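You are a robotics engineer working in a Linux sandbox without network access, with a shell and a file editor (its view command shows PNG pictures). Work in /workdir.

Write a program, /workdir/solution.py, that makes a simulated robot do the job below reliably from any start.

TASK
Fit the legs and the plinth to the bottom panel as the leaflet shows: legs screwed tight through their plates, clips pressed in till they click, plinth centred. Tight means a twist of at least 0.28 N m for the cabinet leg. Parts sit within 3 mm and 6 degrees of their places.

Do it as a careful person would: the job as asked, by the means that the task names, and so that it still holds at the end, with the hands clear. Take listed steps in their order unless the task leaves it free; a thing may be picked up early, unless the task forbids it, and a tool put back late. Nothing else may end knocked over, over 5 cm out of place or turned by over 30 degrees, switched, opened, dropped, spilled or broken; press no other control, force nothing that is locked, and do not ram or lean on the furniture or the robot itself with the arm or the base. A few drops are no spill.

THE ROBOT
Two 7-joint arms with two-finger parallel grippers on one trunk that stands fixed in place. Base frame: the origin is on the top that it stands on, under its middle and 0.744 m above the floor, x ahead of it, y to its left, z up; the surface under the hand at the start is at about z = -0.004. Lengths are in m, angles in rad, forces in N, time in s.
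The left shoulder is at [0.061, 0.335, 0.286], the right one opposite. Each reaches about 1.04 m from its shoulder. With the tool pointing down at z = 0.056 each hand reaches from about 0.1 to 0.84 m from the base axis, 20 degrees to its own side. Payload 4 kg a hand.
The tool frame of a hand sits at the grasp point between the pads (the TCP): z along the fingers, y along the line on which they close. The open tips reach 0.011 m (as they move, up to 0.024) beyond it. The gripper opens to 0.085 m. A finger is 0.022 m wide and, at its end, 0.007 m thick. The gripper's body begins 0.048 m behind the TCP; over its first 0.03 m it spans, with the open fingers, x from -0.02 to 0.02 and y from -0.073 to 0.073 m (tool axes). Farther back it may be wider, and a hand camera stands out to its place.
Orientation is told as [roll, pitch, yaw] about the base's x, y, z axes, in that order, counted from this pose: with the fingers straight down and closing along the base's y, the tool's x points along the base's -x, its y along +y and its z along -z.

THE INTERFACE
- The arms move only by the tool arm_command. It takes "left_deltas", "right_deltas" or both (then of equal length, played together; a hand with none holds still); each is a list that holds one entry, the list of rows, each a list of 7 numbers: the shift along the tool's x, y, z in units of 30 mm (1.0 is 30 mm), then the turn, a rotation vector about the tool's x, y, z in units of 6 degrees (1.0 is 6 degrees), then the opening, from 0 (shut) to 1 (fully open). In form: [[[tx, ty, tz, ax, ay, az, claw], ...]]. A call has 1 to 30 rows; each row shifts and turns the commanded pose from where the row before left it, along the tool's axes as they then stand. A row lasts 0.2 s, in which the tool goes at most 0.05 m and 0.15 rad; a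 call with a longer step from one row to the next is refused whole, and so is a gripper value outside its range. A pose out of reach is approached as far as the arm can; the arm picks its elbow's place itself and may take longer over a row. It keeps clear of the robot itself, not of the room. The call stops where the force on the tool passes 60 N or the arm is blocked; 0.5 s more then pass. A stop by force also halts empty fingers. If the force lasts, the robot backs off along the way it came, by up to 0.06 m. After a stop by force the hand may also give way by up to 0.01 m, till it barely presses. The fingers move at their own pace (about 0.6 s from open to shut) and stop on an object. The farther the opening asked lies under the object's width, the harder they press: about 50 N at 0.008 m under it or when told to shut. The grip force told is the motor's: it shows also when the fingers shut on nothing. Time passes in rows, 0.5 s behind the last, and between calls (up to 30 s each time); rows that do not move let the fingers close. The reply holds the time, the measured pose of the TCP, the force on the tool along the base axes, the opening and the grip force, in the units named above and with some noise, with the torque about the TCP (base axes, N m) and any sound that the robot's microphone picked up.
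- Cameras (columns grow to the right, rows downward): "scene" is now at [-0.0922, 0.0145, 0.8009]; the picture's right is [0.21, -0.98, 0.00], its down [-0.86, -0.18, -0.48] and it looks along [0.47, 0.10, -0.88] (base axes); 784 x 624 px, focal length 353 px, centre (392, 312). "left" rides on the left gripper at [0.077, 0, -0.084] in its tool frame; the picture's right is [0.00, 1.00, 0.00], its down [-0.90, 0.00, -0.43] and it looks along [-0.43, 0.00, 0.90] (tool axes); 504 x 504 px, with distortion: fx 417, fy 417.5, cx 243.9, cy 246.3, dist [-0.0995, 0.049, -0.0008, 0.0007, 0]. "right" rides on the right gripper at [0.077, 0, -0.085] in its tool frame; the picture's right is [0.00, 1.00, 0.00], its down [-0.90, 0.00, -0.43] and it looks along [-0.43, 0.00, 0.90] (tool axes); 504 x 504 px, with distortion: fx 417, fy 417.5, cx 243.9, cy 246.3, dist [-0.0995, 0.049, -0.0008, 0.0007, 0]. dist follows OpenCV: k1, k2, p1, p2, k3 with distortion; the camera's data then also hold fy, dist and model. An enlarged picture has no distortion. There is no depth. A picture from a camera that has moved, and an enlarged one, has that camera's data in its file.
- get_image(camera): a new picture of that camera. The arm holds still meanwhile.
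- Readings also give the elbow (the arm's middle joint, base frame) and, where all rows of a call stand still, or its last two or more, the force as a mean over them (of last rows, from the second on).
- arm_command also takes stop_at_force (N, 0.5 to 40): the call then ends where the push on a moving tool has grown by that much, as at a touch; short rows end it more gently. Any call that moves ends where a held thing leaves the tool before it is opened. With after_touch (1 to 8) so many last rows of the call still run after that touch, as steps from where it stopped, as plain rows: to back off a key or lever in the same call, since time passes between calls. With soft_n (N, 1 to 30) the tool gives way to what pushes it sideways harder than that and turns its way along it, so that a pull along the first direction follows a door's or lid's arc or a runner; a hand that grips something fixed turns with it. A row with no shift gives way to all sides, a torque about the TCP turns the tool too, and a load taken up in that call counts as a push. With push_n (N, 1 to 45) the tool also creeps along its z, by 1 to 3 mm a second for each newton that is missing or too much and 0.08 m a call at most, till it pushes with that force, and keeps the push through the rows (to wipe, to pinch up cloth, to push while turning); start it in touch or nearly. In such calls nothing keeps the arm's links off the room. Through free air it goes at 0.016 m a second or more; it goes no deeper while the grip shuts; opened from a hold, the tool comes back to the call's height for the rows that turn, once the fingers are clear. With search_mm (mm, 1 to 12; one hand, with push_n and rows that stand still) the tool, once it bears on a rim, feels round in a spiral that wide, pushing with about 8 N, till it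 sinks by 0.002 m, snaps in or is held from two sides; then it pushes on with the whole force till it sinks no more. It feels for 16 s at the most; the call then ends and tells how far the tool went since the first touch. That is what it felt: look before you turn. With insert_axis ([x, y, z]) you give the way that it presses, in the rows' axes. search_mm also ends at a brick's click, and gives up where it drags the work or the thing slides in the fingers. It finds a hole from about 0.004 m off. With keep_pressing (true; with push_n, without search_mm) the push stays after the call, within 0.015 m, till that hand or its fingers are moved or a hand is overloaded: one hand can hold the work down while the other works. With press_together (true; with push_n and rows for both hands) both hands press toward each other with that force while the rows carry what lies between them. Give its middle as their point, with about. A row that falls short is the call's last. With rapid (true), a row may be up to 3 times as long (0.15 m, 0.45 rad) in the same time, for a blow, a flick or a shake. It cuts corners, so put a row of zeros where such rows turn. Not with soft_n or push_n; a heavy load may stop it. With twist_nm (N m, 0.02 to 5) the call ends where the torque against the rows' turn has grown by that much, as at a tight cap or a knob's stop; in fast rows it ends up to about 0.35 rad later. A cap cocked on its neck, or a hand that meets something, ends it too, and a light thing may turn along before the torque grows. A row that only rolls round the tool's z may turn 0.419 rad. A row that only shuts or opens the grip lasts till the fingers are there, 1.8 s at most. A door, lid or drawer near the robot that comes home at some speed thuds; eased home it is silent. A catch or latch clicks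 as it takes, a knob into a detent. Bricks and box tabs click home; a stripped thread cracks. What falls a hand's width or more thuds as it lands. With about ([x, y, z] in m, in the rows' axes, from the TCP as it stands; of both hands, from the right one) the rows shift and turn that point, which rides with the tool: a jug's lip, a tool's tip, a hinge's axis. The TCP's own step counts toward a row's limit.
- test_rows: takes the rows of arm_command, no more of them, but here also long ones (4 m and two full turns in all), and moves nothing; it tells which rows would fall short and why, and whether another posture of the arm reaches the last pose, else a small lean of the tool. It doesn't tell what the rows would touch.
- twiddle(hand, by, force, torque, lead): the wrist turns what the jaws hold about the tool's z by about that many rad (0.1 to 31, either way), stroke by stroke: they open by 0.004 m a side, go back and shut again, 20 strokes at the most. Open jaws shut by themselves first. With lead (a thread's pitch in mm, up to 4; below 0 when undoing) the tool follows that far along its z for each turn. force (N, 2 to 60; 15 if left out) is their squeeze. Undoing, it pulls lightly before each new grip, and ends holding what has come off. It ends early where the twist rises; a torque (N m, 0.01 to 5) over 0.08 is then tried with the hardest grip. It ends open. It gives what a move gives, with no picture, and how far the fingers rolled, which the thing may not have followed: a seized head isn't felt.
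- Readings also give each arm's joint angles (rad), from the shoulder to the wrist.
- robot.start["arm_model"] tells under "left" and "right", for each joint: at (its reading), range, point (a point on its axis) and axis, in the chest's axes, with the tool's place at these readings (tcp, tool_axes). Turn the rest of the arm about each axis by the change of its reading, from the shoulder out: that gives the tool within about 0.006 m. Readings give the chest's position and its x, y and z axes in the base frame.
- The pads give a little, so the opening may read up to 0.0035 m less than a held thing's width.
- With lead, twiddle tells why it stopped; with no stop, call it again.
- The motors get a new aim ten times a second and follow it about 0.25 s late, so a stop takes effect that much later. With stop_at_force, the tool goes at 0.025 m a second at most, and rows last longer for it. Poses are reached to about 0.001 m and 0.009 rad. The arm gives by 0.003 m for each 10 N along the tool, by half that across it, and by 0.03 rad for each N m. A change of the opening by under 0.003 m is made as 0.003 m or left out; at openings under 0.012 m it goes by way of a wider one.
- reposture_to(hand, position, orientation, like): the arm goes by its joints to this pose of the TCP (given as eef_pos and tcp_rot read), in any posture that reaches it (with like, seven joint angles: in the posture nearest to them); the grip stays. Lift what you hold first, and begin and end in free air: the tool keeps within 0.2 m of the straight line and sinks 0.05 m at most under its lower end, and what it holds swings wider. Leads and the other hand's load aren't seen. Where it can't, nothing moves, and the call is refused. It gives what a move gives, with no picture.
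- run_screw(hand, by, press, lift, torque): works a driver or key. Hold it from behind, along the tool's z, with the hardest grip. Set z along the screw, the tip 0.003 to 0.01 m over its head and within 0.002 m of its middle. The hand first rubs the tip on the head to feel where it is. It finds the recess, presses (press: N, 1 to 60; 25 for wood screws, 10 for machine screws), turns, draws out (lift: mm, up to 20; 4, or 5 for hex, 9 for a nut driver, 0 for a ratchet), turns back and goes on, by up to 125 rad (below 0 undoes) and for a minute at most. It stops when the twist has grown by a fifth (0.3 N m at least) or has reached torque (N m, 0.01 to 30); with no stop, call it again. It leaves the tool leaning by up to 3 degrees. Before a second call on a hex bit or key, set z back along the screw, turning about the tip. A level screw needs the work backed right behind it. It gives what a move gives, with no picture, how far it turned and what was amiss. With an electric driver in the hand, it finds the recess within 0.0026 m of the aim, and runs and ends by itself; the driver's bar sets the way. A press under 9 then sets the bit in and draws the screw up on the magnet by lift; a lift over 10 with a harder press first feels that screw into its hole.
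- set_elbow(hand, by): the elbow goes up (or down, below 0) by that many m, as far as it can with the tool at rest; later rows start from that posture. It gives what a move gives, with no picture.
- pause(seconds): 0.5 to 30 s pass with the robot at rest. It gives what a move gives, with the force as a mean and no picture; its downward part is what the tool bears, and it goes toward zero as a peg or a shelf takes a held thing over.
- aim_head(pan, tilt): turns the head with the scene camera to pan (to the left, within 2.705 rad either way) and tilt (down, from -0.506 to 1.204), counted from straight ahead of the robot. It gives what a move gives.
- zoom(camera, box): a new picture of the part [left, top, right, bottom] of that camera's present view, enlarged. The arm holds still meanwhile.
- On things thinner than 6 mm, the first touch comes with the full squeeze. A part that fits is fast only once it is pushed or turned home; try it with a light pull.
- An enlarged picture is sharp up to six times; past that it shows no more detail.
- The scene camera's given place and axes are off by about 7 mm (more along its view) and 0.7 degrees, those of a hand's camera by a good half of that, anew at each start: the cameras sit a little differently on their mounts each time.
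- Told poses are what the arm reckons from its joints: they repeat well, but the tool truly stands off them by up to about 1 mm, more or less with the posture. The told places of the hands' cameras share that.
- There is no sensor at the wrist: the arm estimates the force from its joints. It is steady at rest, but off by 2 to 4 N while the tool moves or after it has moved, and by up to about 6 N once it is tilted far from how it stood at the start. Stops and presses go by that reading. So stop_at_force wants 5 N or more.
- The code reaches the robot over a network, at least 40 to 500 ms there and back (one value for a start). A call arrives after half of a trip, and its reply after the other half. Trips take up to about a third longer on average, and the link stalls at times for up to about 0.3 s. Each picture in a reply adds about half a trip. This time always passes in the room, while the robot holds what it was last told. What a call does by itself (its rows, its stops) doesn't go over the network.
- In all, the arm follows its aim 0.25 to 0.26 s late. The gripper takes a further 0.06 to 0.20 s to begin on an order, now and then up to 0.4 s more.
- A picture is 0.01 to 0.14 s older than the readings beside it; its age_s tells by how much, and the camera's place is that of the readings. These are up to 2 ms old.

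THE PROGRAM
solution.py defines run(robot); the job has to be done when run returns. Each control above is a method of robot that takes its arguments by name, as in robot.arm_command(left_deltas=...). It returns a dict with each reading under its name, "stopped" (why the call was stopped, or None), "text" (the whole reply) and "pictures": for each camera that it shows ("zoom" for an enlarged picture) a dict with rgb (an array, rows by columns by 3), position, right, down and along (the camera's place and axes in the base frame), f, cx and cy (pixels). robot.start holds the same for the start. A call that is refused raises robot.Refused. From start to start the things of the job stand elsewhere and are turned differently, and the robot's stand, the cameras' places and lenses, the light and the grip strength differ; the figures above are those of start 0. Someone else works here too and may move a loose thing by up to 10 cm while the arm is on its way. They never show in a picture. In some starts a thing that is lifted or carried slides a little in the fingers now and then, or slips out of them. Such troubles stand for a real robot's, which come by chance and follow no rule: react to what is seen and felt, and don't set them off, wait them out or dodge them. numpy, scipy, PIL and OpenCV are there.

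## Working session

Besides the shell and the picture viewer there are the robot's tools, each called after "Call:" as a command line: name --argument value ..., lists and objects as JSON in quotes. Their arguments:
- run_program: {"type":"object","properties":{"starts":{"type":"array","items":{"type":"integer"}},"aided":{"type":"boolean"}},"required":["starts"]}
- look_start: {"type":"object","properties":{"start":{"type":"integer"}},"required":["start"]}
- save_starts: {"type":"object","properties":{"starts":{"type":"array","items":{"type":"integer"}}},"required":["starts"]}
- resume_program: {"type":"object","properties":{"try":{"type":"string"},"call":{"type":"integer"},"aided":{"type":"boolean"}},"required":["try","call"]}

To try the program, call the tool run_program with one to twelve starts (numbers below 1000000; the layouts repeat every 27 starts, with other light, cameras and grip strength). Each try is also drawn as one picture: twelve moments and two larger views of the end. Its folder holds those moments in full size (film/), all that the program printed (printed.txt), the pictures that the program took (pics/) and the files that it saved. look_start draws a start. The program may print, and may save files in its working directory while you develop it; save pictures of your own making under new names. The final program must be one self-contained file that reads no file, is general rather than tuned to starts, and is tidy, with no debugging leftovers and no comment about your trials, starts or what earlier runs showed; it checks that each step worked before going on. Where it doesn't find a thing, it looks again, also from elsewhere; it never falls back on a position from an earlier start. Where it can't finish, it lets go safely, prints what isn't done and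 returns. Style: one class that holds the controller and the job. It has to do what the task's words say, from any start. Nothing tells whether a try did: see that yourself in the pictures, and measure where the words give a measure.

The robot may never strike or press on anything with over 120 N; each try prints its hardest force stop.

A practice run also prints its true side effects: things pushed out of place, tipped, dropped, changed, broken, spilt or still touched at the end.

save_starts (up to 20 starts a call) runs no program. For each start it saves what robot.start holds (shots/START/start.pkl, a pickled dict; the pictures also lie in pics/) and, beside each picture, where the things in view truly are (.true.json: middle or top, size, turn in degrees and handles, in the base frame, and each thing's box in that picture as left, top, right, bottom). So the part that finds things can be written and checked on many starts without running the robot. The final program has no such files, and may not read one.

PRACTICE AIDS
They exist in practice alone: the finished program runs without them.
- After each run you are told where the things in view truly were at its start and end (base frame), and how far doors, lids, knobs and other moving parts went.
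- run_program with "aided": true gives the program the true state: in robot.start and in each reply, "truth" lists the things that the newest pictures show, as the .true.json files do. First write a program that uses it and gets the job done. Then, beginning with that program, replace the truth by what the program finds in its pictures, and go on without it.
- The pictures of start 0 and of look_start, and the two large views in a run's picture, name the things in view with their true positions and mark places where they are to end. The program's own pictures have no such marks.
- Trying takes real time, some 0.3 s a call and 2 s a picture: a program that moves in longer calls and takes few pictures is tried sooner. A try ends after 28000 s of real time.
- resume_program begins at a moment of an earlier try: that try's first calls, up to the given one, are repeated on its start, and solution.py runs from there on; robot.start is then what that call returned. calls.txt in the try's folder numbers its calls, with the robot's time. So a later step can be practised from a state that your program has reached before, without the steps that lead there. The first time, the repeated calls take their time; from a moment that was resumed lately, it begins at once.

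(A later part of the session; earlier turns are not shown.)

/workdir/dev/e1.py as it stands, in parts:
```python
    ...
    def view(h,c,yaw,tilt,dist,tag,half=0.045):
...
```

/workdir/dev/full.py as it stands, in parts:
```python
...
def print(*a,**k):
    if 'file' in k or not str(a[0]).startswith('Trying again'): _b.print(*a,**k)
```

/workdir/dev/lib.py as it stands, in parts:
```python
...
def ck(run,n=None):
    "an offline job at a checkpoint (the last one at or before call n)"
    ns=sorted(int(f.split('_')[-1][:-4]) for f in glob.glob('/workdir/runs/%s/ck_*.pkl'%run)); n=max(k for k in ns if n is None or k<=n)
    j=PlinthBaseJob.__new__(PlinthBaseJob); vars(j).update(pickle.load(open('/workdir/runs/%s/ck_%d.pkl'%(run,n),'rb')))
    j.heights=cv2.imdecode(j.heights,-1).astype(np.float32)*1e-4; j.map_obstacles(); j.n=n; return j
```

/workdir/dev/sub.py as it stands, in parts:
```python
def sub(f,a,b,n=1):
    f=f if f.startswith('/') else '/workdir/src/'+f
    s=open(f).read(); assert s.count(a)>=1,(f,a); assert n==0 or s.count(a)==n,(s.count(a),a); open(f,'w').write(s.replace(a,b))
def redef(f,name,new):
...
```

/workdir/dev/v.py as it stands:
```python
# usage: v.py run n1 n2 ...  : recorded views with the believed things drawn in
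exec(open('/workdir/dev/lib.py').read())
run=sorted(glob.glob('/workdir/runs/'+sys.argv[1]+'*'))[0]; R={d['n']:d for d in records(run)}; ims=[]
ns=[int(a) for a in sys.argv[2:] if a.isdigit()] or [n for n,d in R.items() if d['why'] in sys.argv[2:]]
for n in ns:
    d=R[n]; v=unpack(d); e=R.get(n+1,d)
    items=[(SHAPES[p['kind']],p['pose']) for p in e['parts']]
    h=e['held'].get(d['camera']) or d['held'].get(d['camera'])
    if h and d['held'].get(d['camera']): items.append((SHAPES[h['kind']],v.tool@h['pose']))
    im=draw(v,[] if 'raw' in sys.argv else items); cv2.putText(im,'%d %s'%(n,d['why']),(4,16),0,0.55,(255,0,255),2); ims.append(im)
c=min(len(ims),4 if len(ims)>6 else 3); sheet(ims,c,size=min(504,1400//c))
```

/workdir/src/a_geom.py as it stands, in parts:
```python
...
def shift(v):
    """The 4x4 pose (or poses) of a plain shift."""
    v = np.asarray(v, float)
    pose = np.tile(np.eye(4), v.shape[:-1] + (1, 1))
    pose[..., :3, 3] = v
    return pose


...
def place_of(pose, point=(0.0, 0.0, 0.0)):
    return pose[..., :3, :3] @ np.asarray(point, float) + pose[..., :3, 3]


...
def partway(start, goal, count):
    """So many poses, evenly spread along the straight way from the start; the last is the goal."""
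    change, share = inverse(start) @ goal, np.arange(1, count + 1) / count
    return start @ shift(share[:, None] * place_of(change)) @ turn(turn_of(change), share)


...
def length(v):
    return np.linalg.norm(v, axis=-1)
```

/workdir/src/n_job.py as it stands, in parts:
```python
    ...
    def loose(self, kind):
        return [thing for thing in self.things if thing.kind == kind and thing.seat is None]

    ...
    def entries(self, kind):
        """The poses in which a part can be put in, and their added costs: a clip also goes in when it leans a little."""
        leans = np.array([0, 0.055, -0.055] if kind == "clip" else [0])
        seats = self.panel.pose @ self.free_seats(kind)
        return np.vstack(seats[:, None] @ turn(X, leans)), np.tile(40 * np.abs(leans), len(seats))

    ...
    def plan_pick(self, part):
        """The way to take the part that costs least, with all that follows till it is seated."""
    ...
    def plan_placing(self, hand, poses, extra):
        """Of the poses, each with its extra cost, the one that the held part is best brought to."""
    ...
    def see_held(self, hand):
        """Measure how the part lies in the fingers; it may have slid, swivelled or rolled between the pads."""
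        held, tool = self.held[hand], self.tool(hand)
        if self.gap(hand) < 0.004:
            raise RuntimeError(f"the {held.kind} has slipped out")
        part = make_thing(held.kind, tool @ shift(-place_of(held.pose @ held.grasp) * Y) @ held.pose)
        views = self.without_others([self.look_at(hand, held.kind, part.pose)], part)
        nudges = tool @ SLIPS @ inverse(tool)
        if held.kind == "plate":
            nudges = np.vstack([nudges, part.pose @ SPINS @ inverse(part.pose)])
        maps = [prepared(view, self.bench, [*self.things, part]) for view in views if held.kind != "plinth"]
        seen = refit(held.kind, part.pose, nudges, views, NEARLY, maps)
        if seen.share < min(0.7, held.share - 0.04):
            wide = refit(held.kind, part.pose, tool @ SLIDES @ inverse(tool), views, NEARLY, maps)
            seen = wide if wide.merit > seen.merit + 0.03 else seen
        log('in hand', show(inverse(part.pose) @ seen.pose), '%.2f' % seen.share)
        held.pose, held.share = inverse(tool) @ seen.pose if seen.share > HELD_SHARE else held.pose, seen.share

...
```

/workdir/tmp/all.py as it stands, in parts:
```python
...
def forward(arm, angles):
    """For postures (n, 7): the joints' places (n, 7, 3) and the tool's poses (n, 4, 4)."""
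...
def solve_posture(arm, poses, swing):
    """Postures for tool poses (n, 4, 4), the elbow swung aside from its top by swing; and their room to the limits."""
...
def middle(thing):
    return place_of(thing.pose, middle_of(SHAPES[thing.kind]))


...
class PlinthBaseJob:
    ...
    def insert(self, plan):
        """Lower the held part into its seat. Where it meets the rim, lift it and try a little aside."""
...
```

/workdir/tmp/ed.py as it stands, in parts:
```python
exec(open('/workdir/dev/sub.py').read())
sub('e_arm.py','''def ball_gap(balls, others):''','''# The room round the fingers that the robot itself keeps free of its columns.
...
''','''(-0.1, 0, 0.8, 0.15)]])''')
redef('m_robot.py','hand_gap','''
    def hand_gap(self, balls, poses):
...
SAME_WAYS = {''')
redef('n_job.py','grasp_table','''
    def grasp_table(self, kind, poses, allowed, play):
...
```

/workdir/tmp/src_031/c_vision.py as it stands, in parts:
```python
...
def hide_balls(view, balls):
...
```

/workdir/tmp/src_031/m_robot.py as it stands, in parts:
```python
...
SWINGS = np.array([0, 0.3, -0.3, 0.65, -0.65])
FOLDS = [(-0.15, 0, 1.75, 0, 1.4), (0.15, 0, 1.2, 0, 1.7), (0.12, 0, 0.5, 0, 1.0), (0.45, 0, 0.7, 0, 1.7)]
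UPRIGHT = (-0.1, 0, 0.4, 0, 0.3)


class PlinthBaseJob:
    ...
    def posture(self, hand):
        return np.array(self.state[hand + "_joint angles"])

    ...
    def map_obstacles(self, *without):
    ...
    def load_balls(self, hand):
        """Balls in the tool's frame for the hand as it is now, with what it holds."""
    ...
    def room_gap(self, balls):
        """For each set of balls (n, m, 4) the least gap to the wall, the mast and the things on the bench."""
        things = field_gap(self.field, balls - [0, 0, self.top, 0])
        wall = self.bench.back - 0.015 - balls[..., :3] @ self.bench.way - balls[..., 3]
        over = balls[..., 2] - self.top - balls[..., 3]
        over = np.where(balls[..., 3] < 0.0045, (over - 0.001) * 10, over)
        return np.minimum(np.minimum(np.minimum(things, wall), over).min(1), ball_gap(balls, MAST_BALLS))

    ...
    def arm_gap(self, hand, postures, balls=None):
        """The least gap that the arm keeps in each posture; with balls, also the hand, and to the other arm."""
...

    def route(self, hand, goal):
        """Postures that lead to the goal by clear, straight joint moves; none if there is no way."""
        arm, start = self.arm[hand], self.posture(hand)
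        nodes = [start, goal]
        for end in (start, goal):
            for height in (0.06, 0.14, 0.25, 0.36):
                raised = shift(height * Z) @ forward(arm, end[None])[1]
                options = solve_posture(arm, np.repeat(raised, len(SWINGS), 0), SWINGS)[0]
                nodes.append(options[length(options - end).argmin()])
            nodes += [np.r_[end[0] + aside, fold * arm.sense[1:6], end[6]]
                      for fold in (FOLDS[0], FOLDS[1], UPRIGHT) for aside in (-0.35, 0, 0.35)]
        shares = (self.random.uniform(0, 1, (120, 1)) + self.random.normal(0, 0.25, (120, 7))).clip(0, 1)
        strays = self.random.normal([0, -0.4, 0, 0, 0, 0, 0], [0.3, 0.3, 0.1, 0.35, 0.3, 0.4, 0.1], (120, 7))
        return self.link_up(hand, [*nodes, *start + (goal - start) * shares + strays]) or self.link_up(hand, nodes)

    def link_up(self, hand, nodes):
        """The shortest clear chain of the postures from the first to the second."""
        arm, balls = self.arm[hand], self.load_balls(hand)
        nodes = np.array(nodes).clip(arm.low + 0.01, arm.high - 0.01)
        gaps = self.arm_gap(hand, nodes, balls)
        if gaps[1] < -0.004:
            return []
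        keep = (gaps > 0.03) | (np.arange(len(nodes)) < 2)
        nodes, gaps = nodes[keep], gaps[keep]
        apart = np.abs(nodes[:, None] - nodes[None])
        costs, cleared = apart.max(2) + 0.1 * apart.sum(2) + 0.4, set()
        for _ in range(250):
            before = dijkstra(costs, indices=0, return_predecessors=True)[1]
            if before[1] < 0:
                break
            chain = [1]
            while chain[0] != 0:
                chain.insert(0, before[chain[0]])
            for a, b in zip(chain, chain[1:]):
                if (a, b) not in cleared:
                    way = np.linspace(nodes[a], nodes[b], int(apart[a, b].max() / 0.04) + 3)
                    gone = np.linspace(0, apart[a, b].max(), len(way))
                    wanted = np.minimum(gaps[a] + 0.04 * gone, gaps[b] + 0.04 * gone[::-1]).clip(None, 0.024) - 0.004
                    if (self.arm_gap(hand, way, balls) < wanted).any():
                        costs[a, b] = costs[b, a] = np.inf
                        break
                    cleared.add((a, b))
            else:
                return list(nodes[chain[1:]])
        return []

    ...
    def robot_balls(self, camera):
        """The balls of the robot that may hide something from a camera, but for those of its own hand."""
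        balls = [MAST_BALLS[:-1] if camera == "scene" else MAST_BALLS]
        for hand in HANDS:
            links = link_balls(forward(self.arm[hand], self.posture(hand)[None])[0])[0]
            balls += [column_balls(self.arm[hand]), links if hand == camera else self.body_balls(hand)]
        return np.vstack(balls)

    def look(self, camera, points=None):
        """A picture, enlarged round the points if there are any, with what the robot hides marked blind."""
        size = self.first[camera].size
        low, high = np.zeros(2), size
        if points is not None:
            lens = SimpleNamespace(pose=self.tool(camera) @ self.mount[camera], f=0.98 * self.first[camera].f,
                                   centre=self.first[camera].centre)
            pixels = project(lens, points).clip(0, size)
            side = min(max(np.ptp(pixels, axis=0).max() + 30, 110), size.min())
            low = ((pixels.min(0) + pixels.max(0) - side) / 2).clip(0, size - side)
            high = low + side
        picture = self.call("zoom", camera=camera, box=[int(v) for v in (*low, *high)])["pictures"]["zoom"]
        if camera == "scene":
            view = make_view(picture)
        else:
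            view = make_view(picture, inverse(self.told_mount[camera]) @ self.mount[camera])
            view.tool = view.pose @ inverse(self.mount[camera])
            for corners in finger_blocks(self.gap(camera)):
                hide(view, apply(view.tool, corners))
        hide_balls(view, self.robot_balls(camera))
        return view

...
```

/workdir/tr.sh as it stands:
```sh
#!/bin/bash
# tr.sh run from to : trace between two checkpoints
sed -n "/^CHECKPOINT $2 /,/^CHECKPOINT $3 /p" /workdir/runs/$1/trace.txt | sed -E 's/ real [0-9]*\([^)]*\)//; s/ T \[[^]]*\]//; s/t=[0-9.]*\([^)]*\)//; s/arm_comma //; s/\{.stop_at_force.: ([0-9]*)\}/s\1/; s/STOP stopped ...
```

View /workdir/tmp/a.png

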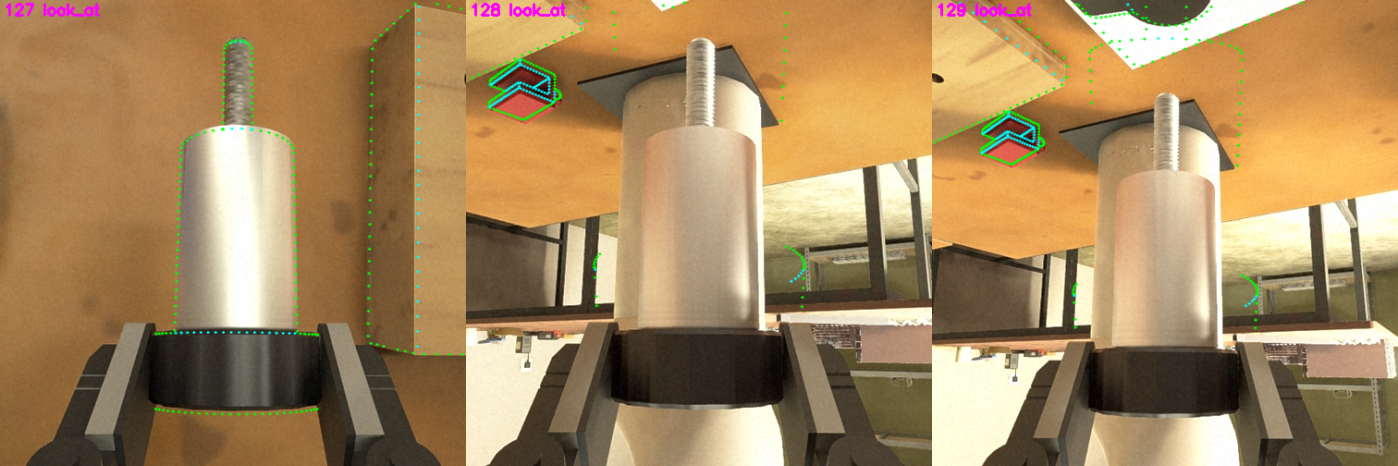

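```bash
cd /workdir && grep -A12 "^def hide_balls" src/c_vision.py; grep -A8 "^def partway" src/a_geom.py; python3 - <<'EOF'
exec(open('dev/sub.py').read())
sub('m_robot.py','''        hide_balls(view, self.robot_balls(camera))
''','''        balls, eye = self.robot_balls(camera), place_of(view.pose)
        farthest = np.inf if points is None else length(points - eye).max()
        hide_balls(view, balls[length(balls[:, :3] - eye) - balls[:, 3] < farthest])
''')
sub('n_job.py','seen = wide if wide.merit > seen.merit + 0.03 else seen','seen = wide if wide.merit > seen.merit + 0.03 and wide.share > 0.45 else seen')
redef('m_robot.py','route','''
    def route(self, hand, goal):
        """Postures that lead to the goal by clear, straight joint moves; none if there is no way."""
        arm, start = self.arm[hand], self.posture(hand)
        nodes, tools = [start, goal], forward(arm, np.array([start, goal]))[1]
        for end, tool in zip((start, goal), tools):
            for height in (0.06, 0.14, 0.25, 0.36):
                options, room = solve_posture(arm, np.array([shift(height * Z) @ tool] * len(SWINGS)), SWINGS)
                nodes += sorted(options[room > 0], key=lambda option: length(option - end))[:1]
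            nodes += [np.r_[end[0] + aside, fold * arm.sense[1:6], end[6]]
                      for fold in (FOLDS[0], FOLDS[1], UPRIGHT) for aside in (-0.35, 0, 0.35)]
        for spread in (1, 0, 1, 1, 2, 2):
            shares = (self.random.uniform(0, 1, (90, 1)) + self.random.normal(0, 0.25, (90, 7))).clip(0, 1)
            strays = self.random.normal([0, -0.4, 0, 0, 0, 0, 0], [0.3, 0.3, 0.1, 0.35, 0.3, 0.4, 0.1], (90, 7))
            between = shift(spread * self.random.normal(0.08 * Z, 0.05, (60, 3))) @ partway(*tools, 60)
            options, room = solve_posture(arm, between, self.random.normal(0, 0.4, 60))
            extra = [*start + (goal - start) * shares + spread * strays, *options[room > 0]]
            chain = self.link_up(hand, nodes + extra if spread else nodes)
            if chain:
                return chain
        return []
''')
sub('m_robot.py','''        keep = (gaps > 0.03) | (np.arange(len(nodes)) < 2)''','''        keep = (gaps > 0.03) & (np.abs(nodes[:, 3]) > 0.3) | (np.arange(len(nodes)) < 2)''')
sub('m_robot.py','''        wall = self.bench.back - 0.015 - balls[..., :3] @ self.bench.way - balls[..., 3]
''','''        wall = (self.bench.back - 0.015 - 0.06 * (balls[..., 2] - 0.8).clip(0)
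                - balls[..., :3] @ self.bench.way - balls[..., 3])
''')
EOF
cat > dev/t52.py <<'EOF'
exec(open('dev/lib.py').read()); log=lambda *a:None
for run,n in (('031_start53',247),('031_start53',251),('031_start51',258)):
    j=ck(run,n); h='right'; H=j.held[h]
    if H:
        poses,extra=j.entries('leg'); p=j.plan_placing(h,poses,extra)
    else:
        j.mishaps=0; p=j.plan_pick(min(j.loose('leg'),key=lambda p:length(middle(p)-(0.08,0.19,0)))); j.map_obstacles(); h=p.hand
    b=j.load_balls(h); t=time.time()
    print(run,j.posture(h),p.over,j.arm_gap(h,np.array([j.posture(h),p.over]),b),[len(j.route(h,p.over)) for _ in range(6)],time.time()-t)
EOF
export OMP_NUM_THREADS=1; python3 dev/t52.py
```

```text
def hide_balls(view, balls):
    ring = lathe([(1, 0)], sides=16)
    for ball in balls:
        sight = ball[:3] - place_of(view.pose)
        if sight @ view.pose[:3, 2] > 0.3 * length(sight) and length(sight) > 1.2 * ball[3]:
            across = unit(np.cross(sight, view.pose[:3, 0]))
            axes = np.array([across, np.cross(unit(sight), across), unit(sight)])
            hide(view, ball[:3] + (1.08 * ball[3] + 0.004) * ring @ axes)


def sample(image, pixels):
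    pixels = np.asarray(pixels, np.float32)
    return cv2.remap(image, pixels, None, cv2.INTER_LINEAR, borderMode=cv2.BORDER_REPLICATE)
def partway(start, goal, count):
    """So many poses, evenly spread along the straight way from the start; the last is the goal."""
    change, share = inverse(start) @ goal, np.arange(1, count + 1) / count
    return start @ shift(share[:, None] * place_of(change)) @ turn(turn_of(change), share)


def heading(v):
    return np.arctan2(v[..., 1], v[..., 0])

031_start53 [ 2.609  0.848  0.401  2.194  0.241  1.086 -2.765] [ 1.2058  0.6033 -0.      1.5055 -0.2391  0.7353 -2.505 ] [0.0293 0.0394] [3, 0, 0, 0, 0, 3] 9.117766380310059
031_start53 [ 2.63   0.707  0.433  2.194  0.276  1.218 -2.74 ] [ 1.0366  0.6976  0.      1.3311 -0.3099  0.8273 -2.3092] [0.0214 0.0394] [0, 0, 0, 3, 0, 0] 10.405691146850586
031_start51 [ 2.772  0.452 -0.065  0.698  0.035  1.7   -0.578] [ 1.3104  0.6529 -0.489   1.7471  0.4754  0.8124 -1.1691] [0.0609 0.036 ] [3, 0, 0, 3, 0, 0] 23.155981063842773
```

```bash
cd /workdir && python3 - <<'EOF'
exec(open('dev/sub.py').read())
redef('m_robot.py','route','''
    def route(self, hand, goal):
        """Postures that lead to the goal by clear, straight joint moves; none if there is no way."""
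        arm, start = self.arm[hand], self.posture(hand)
        if self.arm_gap(hand, goal[None], self.load_balls(hand))[0] < -0.004:
            return []
        nodes = [start, goal]
        for end in (start, goal):
            for height in (0.06, 0.14, 0.25, 0.36):
                raised = shift(height * Z) @ forward(arm, end[None])[1]
                options, room = solve_posture(arm, np.repeat(raised, len(SWINGS), 0), SWINGS)
                nodes += sorted(options[room > 0], key=lambda option: length(option - end))[:1]
            nodes += [np.r_[end[0] + aside, fold * arm.sense[1:6], end[6]]
                      for fold in (FOLDS[0], FOLDS[1], UPRIGHT) for aside in (-0.35, 0, 0.35)]
        shares = (self.random.uniform(0, 1, (900, 1)) + self.random.normal(0, 0.25, (900, 7))).clip(0, 1)
        strays = self.random.normal([0, -0.4, 0, 0, 0, 0, 0], [0.3, 0.3, 0.15, 0.35, 0.3, 0.4, 0.15], (900, 7))
        samples = (start + (goal - start) * shares + strays).clip(arm.low + 0.01, arm.high - 0.01)
        return (self.link_up(hand, [*nodes, *samples[:120]]) or self.link_up(hand, nodes)
                or self.link_up(hand, [start, goal, *self.explore(hand, (start, goal), samples)]))

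    def clear_way(self, hand, start, goal):
        """The postures on a straight joint move, their gaps, and for each whether the way up to it is clear."""
        apart = np.abs(goal - start).max()
        way = np.linspace(start, goal, int(apart / 0.04) + 3)
        gaps, gone = self.arm_gap(hand, way, self.load_balls(hand)), np.linspace(0, apart, len(way))
        wanted = np.minimum(gaps[0] + 0.04 * gone, max(gaps[-1], -0.004) + 0.04 * gone[::-1]).clip(None, 0.024) - 0.004
        return way, gaps, np.logical_and.accumulate(gaps >= wanted)

    def explore(self, hand, ends, samples):
        """Grow a tree of clear moves from each end towards the samples till the two meet; the postures that join them."""
        trees = [[[end]] for end in ends]
        for aim in samples:
            chains = []
            for tree in trees:
                chain = min(tree, key=lambda chain: np.abs(chain[-1] - aim) @ LEVERS)
                way, gaps, clear = self.clear_way(hand, chain[-1], aim)
                reached = way[1:][(clear & (gaps > 0.03))[1:]][-1:]
                chains.append([*chain, *reached])
                tree += chains[-1:] * len(reached)
                aim = chains[-1][-1]
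            if np.allclose(chains[0][-1], chains[1][-1]):
                return chains[0][1:] + chains[1][1:]
            trees.reverse()
        return []
''')
redef('m_robot.py','link_up','''
    def link_up(self, hand, nodes):
        """The shortest clear chain of the postures from the first to the second."""
        arm = self.arm[hand]
        nodes = np.array(nodes).clip(arm.low + 0.01, arm.high - 0.01)
        roomy = (self.arm_gap(hand, nodes, self.load_balls(hand)) > 0.03) & (np.abs(nodes[:, 3]) > 0.3)
        nodes = nodes[roomy | (np.arange(len(nodes)) < 2)]
        apart = np.abs(nodes[:, None] - nodes[None])
        costs, cleared = apart.max(2) + 0.1 * apart.sum(2) + 0.4, set()
        for _ in range(250):
            before = dijkstra(costs, indices=0, return_predecessors=True)[1]
            if before[1] < 0:
                break
            chain = [1]
            while chain[0] != 0:
                chain.insert(0, before[chain[0]])
            for a, b in zip(chain, chain[1:]):
                if (a, b) not in cleared and not self.clear_way(hand, nodes[a], nodes[b])[2][-1]:
                    costs[a, b] = costs[b, a] = np.inf
                    break
                cleared.add((a, b))
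            else:
                return list(nodes[chain[1:]])
        return []
''')
sub('m_robot.py','UPRIGHT = (-0.1, 0, 0.4, 0, 0.3)\n','UPRIGHT = (-0.1, 0, 0.4, 0, 0.3)\nLEVERS = np.array([0.5, 0.6, 0.4, 0.5, 0.25, 0.3, 0.08])\n')
EOF
export OMP_NUM_THREADS=1; python3 dev/t52.py
```

```text
031_start53 [ 2.609  0.848  0.401  2.194  0.241  1.086 -2.765] [ 1.2058  0.6033 -0.      1.5055 -0.2391  0.7353 -2.505 ] [0.0293 0.0394] [0, 0, 0, 4, 0, 4] 30.379129886627197
031_start53 [ 2.63   0.707  0.433  2.194  0.276  1.218 -2.74 ] [ 1.0366  0.6976  0.      1.3311 -0.3099  0.8273 -2.3092] [0.0214 0.0394] [0, 4, 0, 4, 0, 0] 32.697439670562744
031_start51 [ 2.772  0.452 -0.065  0.698  0.035  1.7   -0.578] [ 1.3104  0.6529 -0.489   1.7471  0.4754  0.8124 -1.1691] [0.0609 0.036 ] [5, 5, 4, 4, 4, 3] 21.075151920318604
```

```bash
cd /workdir && python3 - <<'EOF'
exec(open('dev/sub.py').read())
sub('m_robot.py','(clear & (gaps > 0.03))[1:]','(clear & (gaps > 0.02))[1:]')
sub('m_robot.py','*self.explore(hand, (start, goal), samples)]))','*self.explore(hand, (start, goal), samples)], 0.02))')
sub('m_robot.py','def link_up(self, hand, nodes):','def link_up(self, hand, nodes, room=0.03):')
sub('m_robot.py','self.load_balls(hand)) > 0.03) &','self.load_balls(hand)) > room) &')
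sub('m_robot.py','''        trees = [[[end]] for end in ends]
        for aim in samples:
            chains = []
''','''        arm, trees = self.arm[hand], [[[end]] for end in ends]
        for aim in samples:
            chains = []
            if self.random.uniform() < 0.5:
                twig = trees[0][self.random.integers(len(trees[0]))][-1]
                aim = self.random.normal(0.8 * twig + 0.2 * aim, 0.2).clip(arm.low + 0.01, arm.high - 0.01)
''')
EOF
export OMP_NUM_THREADS=1; python3 dev/t52.py
```

```text
031_start53 [ 2.609  0.848  0.401  2.194  0.241  1.086 -2.765] [ 1.2058  0.6033 -0.      1.5055 -0.2391  0.7353 -2.505 ] [0.0293 0.0394] [4, 4, 5, 5, 4, 4] 20.709042072296143
031_start53 [ 2.63   0.707  0.433  2.194  0.276  1.218 -2.74 ] [ 1.0366  0.6976  0.      1.3311 -0.3099  0.8273 -2.3092] [0.0214 0.0394] [0, 3, 4, 4, 4, 3] 22.148861408233643
031_start51 [ 2.772  0.452 -0.065  0.698  0.035  1.7   -0.578] [ 1.3104  0.6529 -0.489   1.7471  0.4754  0.8124 -1.1691] [0.0609 0.036 ] [4, 0, 5, 0, 6, 0] 23.411689519882202
```

```bash
cd /workdir && sed -i 's/(900, 1)/(2000, 1)/; s/(900, 7)/(2000, 7)/g' src/m_robot.py; ./ev.sh 031_start30 | grep -v "leg\|^[0-9]* plate$" | cut -c1-130 | sed -n '5,9p;14,45p'; echo; ./ev.sh 031_start34 | grep clip | cut -c1-130; ./ev.sh 031_start36 | grep plate | cut -c1-130; grep "^review plate" runs/031_start36/trace.txt
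```

```text
117 plate insert (4.1 -2.7 1.7) (0.6 -0.5 12.6) (0.9 0.1 12.6) (0.6 -0.3 12.9) (2.5 -0.3 12.5) (1.4 1.3 8.8) (-0.5 0.5 8.6) (-0.8 
193 plate [inf 6 None] set_down
202 plate @0.154,0.452 0.72/1.16 pick r 1.9/2.6
219 plate insert (-0.1 -0.6 6.9) (0.4 -0.8 7.0) (0.6 -0.0 -1.0)
243 plate @0.47,0.457 0.77/1.23 pick l 0.5/0.5
779 clip @0.058,0.066 0.71/1.21 pick r 0.8/6.6
795 clip [inf 6 None] set_down !! stopped (right hand): the held thing left the tool; the c
800 clip @0.506,0.364 0.02/0.02 !! the clip is not where it was
814 clip @0.17,0.216 0.75/1.25 pick l 3.3/9.4
828 clip [inf 10 10] hand_over
839 clip [inf 25 16] hand_over !! the clip has slid in the fingers
845 clip insert (-0.1 0.8 5.0) (-0.6 -0.4 4.3) (1.5 -0.5 4.7) (-0.6 1.8 4.2) (-0.8 1.6 4.3) (-1.4 -0.1 4.4) (-1.2 -1.1 4.2) (1.4 -
934 clip @0.5,0.489 0.80/1.30 pick r 1.7/2.7
951 clip insert !! stopped (right hand): the held thing left the tool; the c
958 clip @0.148,0.109 0.48/0.88 pick r 1.8/8.3 !! stopped in row 5 (right hand): the held thing left the to
977 clip @0.172,0.094 0.17/0.15 !! the clip is not where it was
990 clip @0.133,0.113 0.69/1.19 pick l 2.5/10.4
1007 clip [inf 11 12] hand_over
1019 clip insert (0.4 0.1 -1.0)
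1037 plinth @0.455,0.052 0.86/1.54 pick r 0.1/0.1
1054 plinth insert (1.5 -0.9 -1.6)
1074 plinth review
1081 plinth centre

670 clip @0.678,0.522 0.71/1.19 pick l 1.8/2.3 !! the fingers did not close on the part
685 clip @0.356,0.704 0.70/1.18 pick l 1.8/8.1
700 clip [inf 10 9] hand_over
713 clip insert (0.7 -0.3 0.6)
737 clip @0.678,0.521 0.00/0.00 !! the clip is not where it was
752 clip @0.768,0.542 0.60/1.07 pick l 3.6/4.7
766 clip insert (-0.5 -0.3 6.0) (-0.2 -0.6 6.0) (1.8 -1.1 5.9) (0.5 1.4 0.4)
867 end EVAL  plate xy1.3 z0 leg xy1.0 z0 clip xy1.1 z1 plinth xy0.9
#0 plate
60 plate @0.469,0.152 0.59/1.01 pick l 0.4/0.4
76 plate insert (-0.1 0.4 -1.3)
90 plate @0.56,0.158 0.66/1.10 pick r 0.2/0.2
107 plate insert (-0.3 0.3 1.7)
120 plate @0.419,0.342 0.62/1.05 pick l 0.1/0.1
134 plate insert (0.8 2.0 12.2) (-2.1 0.2 12.1) (-0.7 3.5 21.2) (-7.9 -6.0 10.7) (-3.1 -5.5 0.5) (-1.5 -2.3 4.6) (1.8 2.3 4.7) (-1
201 plate @0.053,0.188 0.68/1.09 pick r 0.6/1.1
219 plate insert (-0.3 0.3 -0.6)
231 plate review !! a plate is not in its seat
238 plate @0.358,0.008 0.67/0.93 pick r 1.2/1.9
255 plate insert (-0.4 -0.7 -1.4)
267 plate review
274 plate
274 plate
274 plate
274 plate
review plate p=(0.5 0.2 -0.0) r=(-0.0 -0.0 2.4) 0.37
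review plate p=(-1.0 0.0 -0.0) r=(-0.0 0.0 0.8) 0.49
review plate p=(7.7 13.3 -0.0) r=(0.0 0.0 1.3) 0.50
review plate p=(-0.0 0.2 -0.0) r=(0.0 0.0 0.2) 0.50
review plate p=(-0.0 0.5 -0.0) r=(-0.0 -0.0 1.5) 0.41
review plate p=(-0.8 -0.0 -0.0) r=(-0.0 0.0 -0.1) 0.49
review plate p=(0.2 0.1 -0.0) r=(0.0 0.0 -0.0) 0.51
review plate p=(-0.3 -0.1 -0.0) r=(0.0 -0.0 -1.5) 0.40
```

```bash
cd /workdir && cat > ins.sh <<'EOF'
#!/bin/bash
# ins.sh run from to : the in-hand fits and stops of an insertion
sed -n "/^CHECKPOINT $2 /,/^CHECKPOINT $3 /p" /workdir/runs/$1/trace.txt | grep "^in hand\|^off\|^SHORT\|^panel\|view\|heard\|^before\|^pick plan\|^seen" | sed -E "s/ *view ([0-9]*).*/\n\1/; s/in hand/h/; s/[pr]=//g; s/.*'heard': '([a-z]*).*/<\1>/; s/([0-9]\.[0-9])[0-9]{2,3}/\1/g; s/  */ /g" | paste -sd' ' | sed -E 's/  ([0-9]+) /\n\1 /g'
EOF
chmod +x ins.sh; ./ins.sh 031_start36 120 201 | head -24;echo; ./ins.sh 031_start30 117 193 | head -16; echo; ./ins.sh 031_start30 839 934 | sed -n '1,12p;30,40p'
```

```text
 50
51  52 seen plate (418.9 342.3 4.9) (-0.5 -0.8 -176.8) 0.62 1.05 moved [-0.0 0.6 -0.9] pick plan left 0.1 of 0.1 w34 [0. 0. 0.] (-1.9 -3.2 32.6) (15.7 9.1 -119.2)
53 before grasp (-0.2 -0.1 0.0) (0.0 0.0 0.3) 0.76
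54 before grasp (-0.2 0.1 0.0) (0.0 0.0 0.3) 0.73
55 h (0.3 0.5 -0.1) (-0.1 1.4 -0.7) 0.83
56 h (0.9 -0.6 0.2) (0.1 0.4 0.4) 0.73
57  58 panel (-0.9 0.5 0.9) (0.0 0.0 -0.3) 0.76 SHORT [-0.2 -0.0 -0.4]
59 h (1.9 1.2 12.7) (27.0 -14.7 2.1) 0.37 off (0.8 2.0 12.2) (27.0 -14.7 1.8)
60 h (1.1 0.3 -6.1) (0.2 -0.3 -0.5) 0.52 SHORT [-0.24 -0.2 12.8]
61 h (-1.6 -0.3 -0.8) (0.4 0.3 -1.0) 0.44 off (-2.1 0.2 12.1) (0.5 0.1 -1.3)
62 h (3.0 0.4 -3.7) (5.7 -2.8 -0.5) 0.46 SHORT [-0.1 0.2 9.8]
63 h (1.1 2.4 11.5) (13.3 -6.3 0.5) 0.38 off (-0.7 3.5 21.2) (13.0 -6.1 3.5)
64 h (1.0 -1.0 -0.1) (0.5 0.5 -4.2) 0.40 SHORT [ 0.9 -4.8 17.3]
65 h (-1.1 -5.5 -6.8) (-0.3 -1.0 -0.7) 0.57 off (-7.9 -6.0 10.7) (-1.0 -0.2 -3.7)
66 h (0.9 -3.7 -1.7) (-14.1 5.7 0.2) 0.55 SHORT [ 0.3 -0.8 8.3]
67 h (-2.0 -5.9 -7.7) (-13.4 5.3 -1.5) 0.40 off (-3.1 -5.5 0.5) (-13.3 5.4 -1.4)
68 h (2.3 4.4 11.1) (0.2 -3.0 -2.4) 0.64 SHORT [ 0.5 -0.6 9.8]
69 h (-2.4 -2.6 -5.3) (1.2 -0.2 0.1) 0.58 off (-1.5 -2.3 4.6) (1.1 -0.2 0.1)
70 h (0.3 2.8 6.0) (-13.4 5.3 0.4) 0.33 SHORT [ 0.7 -0.0 4.5]
71 h (1.5 2.2 0.1) (0.1 -0.6 3.6) 0.38 off (1.8 2.3 4.7) (-0.0 -0.6 3.3)
72 h (-0.0 0.3 2.7) (2.0 -1.7 -3.6) 0.63 SHORT [ 0.3 -0.0 7.2]
73 h (-0.4 0.7 -0.2) (0.5 -0.3 0.5) 0.66 off (-1.3 0.1 7.1) (0.6 -0.2 0.3)
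74 h (-0.9 -0.1 0.1) (-0.4 -0.4 0.4) 0.69 SHORT [0.2 0.3 6.7]
75 h (0.4 3.3 5.2) (-13.4 5.8 1.3) 0.40 off (1.0 1.3 11.9) (-13.5 5.6 1.3)

 50 h (3.2 -2.9 3.0) (-1.9 -1.4 -1.3) 0.71
51 h (0.4 1.5 -1.0) (-0.1 0.1 -0.9) 0.74
52  53 panel (-0.2 -0.1 0.2) (-0.0 0.0 -0.1) 0.84 SHORT [-0.3 -0.0 -1.3]
54 h (5.2 -1.9 3.1) (-10.3 -9.8 -0.1) 0.41 off (4.1 -2.7 1.7) (-10.4 -9.7 -0.3)
55 h (22.5 -20.3 -12.1) (-19.7 -20.9 -0.8) 0.08 SHORT [ 0.4 0.4 12.5]
56 h (6.6 -5.1 2.8) (-11.9 -12.6 0.0) 0.19 off (0.6 -0.5 12.6) (-0.1 -0.4 0.2)
57 h (7.4 -5.0 2.9) (-11.9 -12.2 -0.2) 0.21 SHORT [ 0.0 0.6 12.5]
58 h (6.8 -4.6 3.1) (-12.1 -12.6 -0.7) 0.20 off (0.9 0.1 12.6) (0.2 -0.4 3.0)
59 h (6.8 -4.7 3.1) (-12.0 -12.6 -0.7) 0.19 SHORT [ 0.1 0.5 12.8]
60 h (6.6 -5.7 2.6) (-11.8 -12.2 -0.4) 0.21 off (0.6 -0.3 12.9) (-0.1 -0.1 -2.9)
61 h (6.6 -5.7 2.6) (-11.8 -12.2 -0.4) 0.20 SHORT [ 0.2 0.8 12.4]
62 h (4.1 -4.2 5.8) (-0.0 0.1 0.1) 0.29 off (2.5 -0.3 12.5) (-0.0 -0.2 -0.1)
63 h (4.4 -4.4 5.8) (0.0 0.1 0.0) 0.28 SHORT [0.0 0.4 8.7]
64 h (5.0 -3.7 8.1) (-0.1 0.1 -2.7) 0.27 off (1.4 1.3 8.8) (0.2 -0.4 0.0)
65 h (4.9 -3.5 -3.0) (0.0 0.0 0.0) 0.17 SHORT [0.7 0.3 8.5]
66 h (7.3 -5.5 2.8) (-11.8 -12.4 -0.1) 0.19 off (-0.5 0.5 8.6) (-0.1 0.1 0.0)

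 228 h (1.0 -0.6 6.0) (-1.6 13.9 -0.5) 0.54
229 h (-1.7 1.0 -8.1) (-0.3 -1.1 0.7) 0.70
230 h (0.2 0.7 -0.3) (-0.2 -0.7 0.0) 0.69
231 h (0.1 0.7 -0.0) (0.3 -0.7 -0.1) 0.65
232  233 panel (0.5 -0.6 -1.1) (0.0 0.0 0.0) 0.70 SHORT [-0.4 -0.3 5.5]
234 h (0.2 1.0 -0.6) (0.6 -1.0 -0.2) 0.70 off (-0.1 0.8 5.0) (0.5 -1.2 -0.2)
235 h (-0.6 1.2 -0.4) (0.1 -0.7 -0.0) 0.69 SHORT [ 0.4 -0.5 4.2]
236 h (-1.7 -0.2 10.6) (0.3 -28.3 -0.8) 0.21 off (-0.6 -0.4 4.3) (-0.0 0.1 0.0)
237 h (15.6 0.1 5.2) (0.1 -28.7 -0.4) 0.10 SHORT [ 0.5 -0.0 4.6]
238 h (-12.3 0.2 1.4) (-0.1 0.1 -0.0) 0.16 off (1.5 -0.5 4.7) (0.1 0.0 0.0)
239 h (-7.0 -0.7 4.7) (0.8 -28.2 -1.0) 0.21 SHORT [-0.4 -1.3 4.1]
240 h (-3.9 -0.0 5.7) (0.0 0.1 -0.0) 0.10 off (-0.6 1.8 4.2) (0.1 0.0 0.0)
```

```bash
cd /workdir && python3 dev/v.py 031_start36 56 59 60 61 62 63; cp tmp/a.png tmp/b.png; python3 dev/v.py 031_start30 51 54 55 235 236 238; python3 -c "
import cv2,numpy as np
a=np.vstack([cv2.imread('tmp/b.png'),cv2.imread('tmp/a.png')]); h=a.shape[0]//4; w=a.shape[1]//3
T=[a[i*h:(i+1)*h,j*w:(j+1)*w] for i in range(4) for j in range(3)]
cv2.imwrite('tmp/a.png',cv2.resize(np.vstack([np.hstack(T[k:k+4]) for k in (0,4,8)]),None,fx=.75,fy=.75,interpolation=cv2.INTER_AREA))"; ./tr.sh 031_start36 134 201 | sed -n 6,20p;  ./tr.sh 031_start30 117 193 | sed -n 6,20p
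```

```text
view 57 left insert
#140  l p [0.3516 0.0112 0.0774] F [0.9 1.8 -0.1] w 0.0327 59.6 s8  
view 58 left insert
panel p=(-0.9 0.5 0.9) r=(0.0 0.0 -0.3) 0.76
#142  l p [0.3525 0.0089 0.0618] F [1.7 1.2 0.7] w 0.0327 59.7   
#143  l p [0.3516 0.0084 0.0616] F [1.6 2.3 -0.6] w 0.0327 59.2   
#144  l p [0.3511 0.0089 0.0478] F [1.3 0.8 1.5] w 0.0324 59.8 s7 STOP 
SHORT [-0.271  -0.0071 -0.4225]
view 59 left look_at
in hand p=(1.9 1.2 12.7) r=(27.0 -14.7 2.1) 0.37
off p=(0.8 2.0 12.2) r=(27.0 -14.7 1.8)
#146  l p [0.351 0.0089 0.0488] F [1.0 0.5 0.6] w 0.0324 59.5   
view 60 left look_at
in hand p=(1.1 0.3 -6.1) r=(0.2 -0.3 -0.5) 0.52
#148  l p [0.3449 0.0147 0.0554] F [1.2 1.2 0.4] w 0.0324 60.1   
view 52 right insert
#123  r p [0.362 0.1126 0.0695] F [-1.7 0.1 1.0] w 0.034 39.7 s8  
view 53 right insert
panel p=(-0.2 -0.1 0.2) r=(-0.0 0.0 -0.1) 0.84
#125  r p [0.3631 0.1132 0.0545] F [-1.3 2.1 0.9] w 0.034 39.5   
#126  r p [0.3635 0.1126 0.0535] F [-2.2 1.5 1.3] w 0.034 39.7   
#127  r p [0.3631 0.1129 0.0398] F [-0.6 1.1 2.2] w 0.034 39.5 s7 STOP 
SHORT [-0.3402 -0.0216 -1.3248]
view 54 right look_at
in hand p=(5.2 -1.9 3.1) r=(-10.3 -9.8 -0.1) 0.41
off p=(4.1 -2.7 1.7) r=(-10.4 -9.7 -0.3)
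#129  r p [0.3637 0.1136 0.0514] F [-0.4 2.4 0.9] w 0.034 39.3   
view 55 right look_at
in hand p=(22.5 -20.3 -12.1) r=(-19.7 -20.9 -0.8) 0.08
#131  r p [0.3653 0.1134 0.0527] F [-1.3 3.3 0.7] w 0.034 39.4   
```

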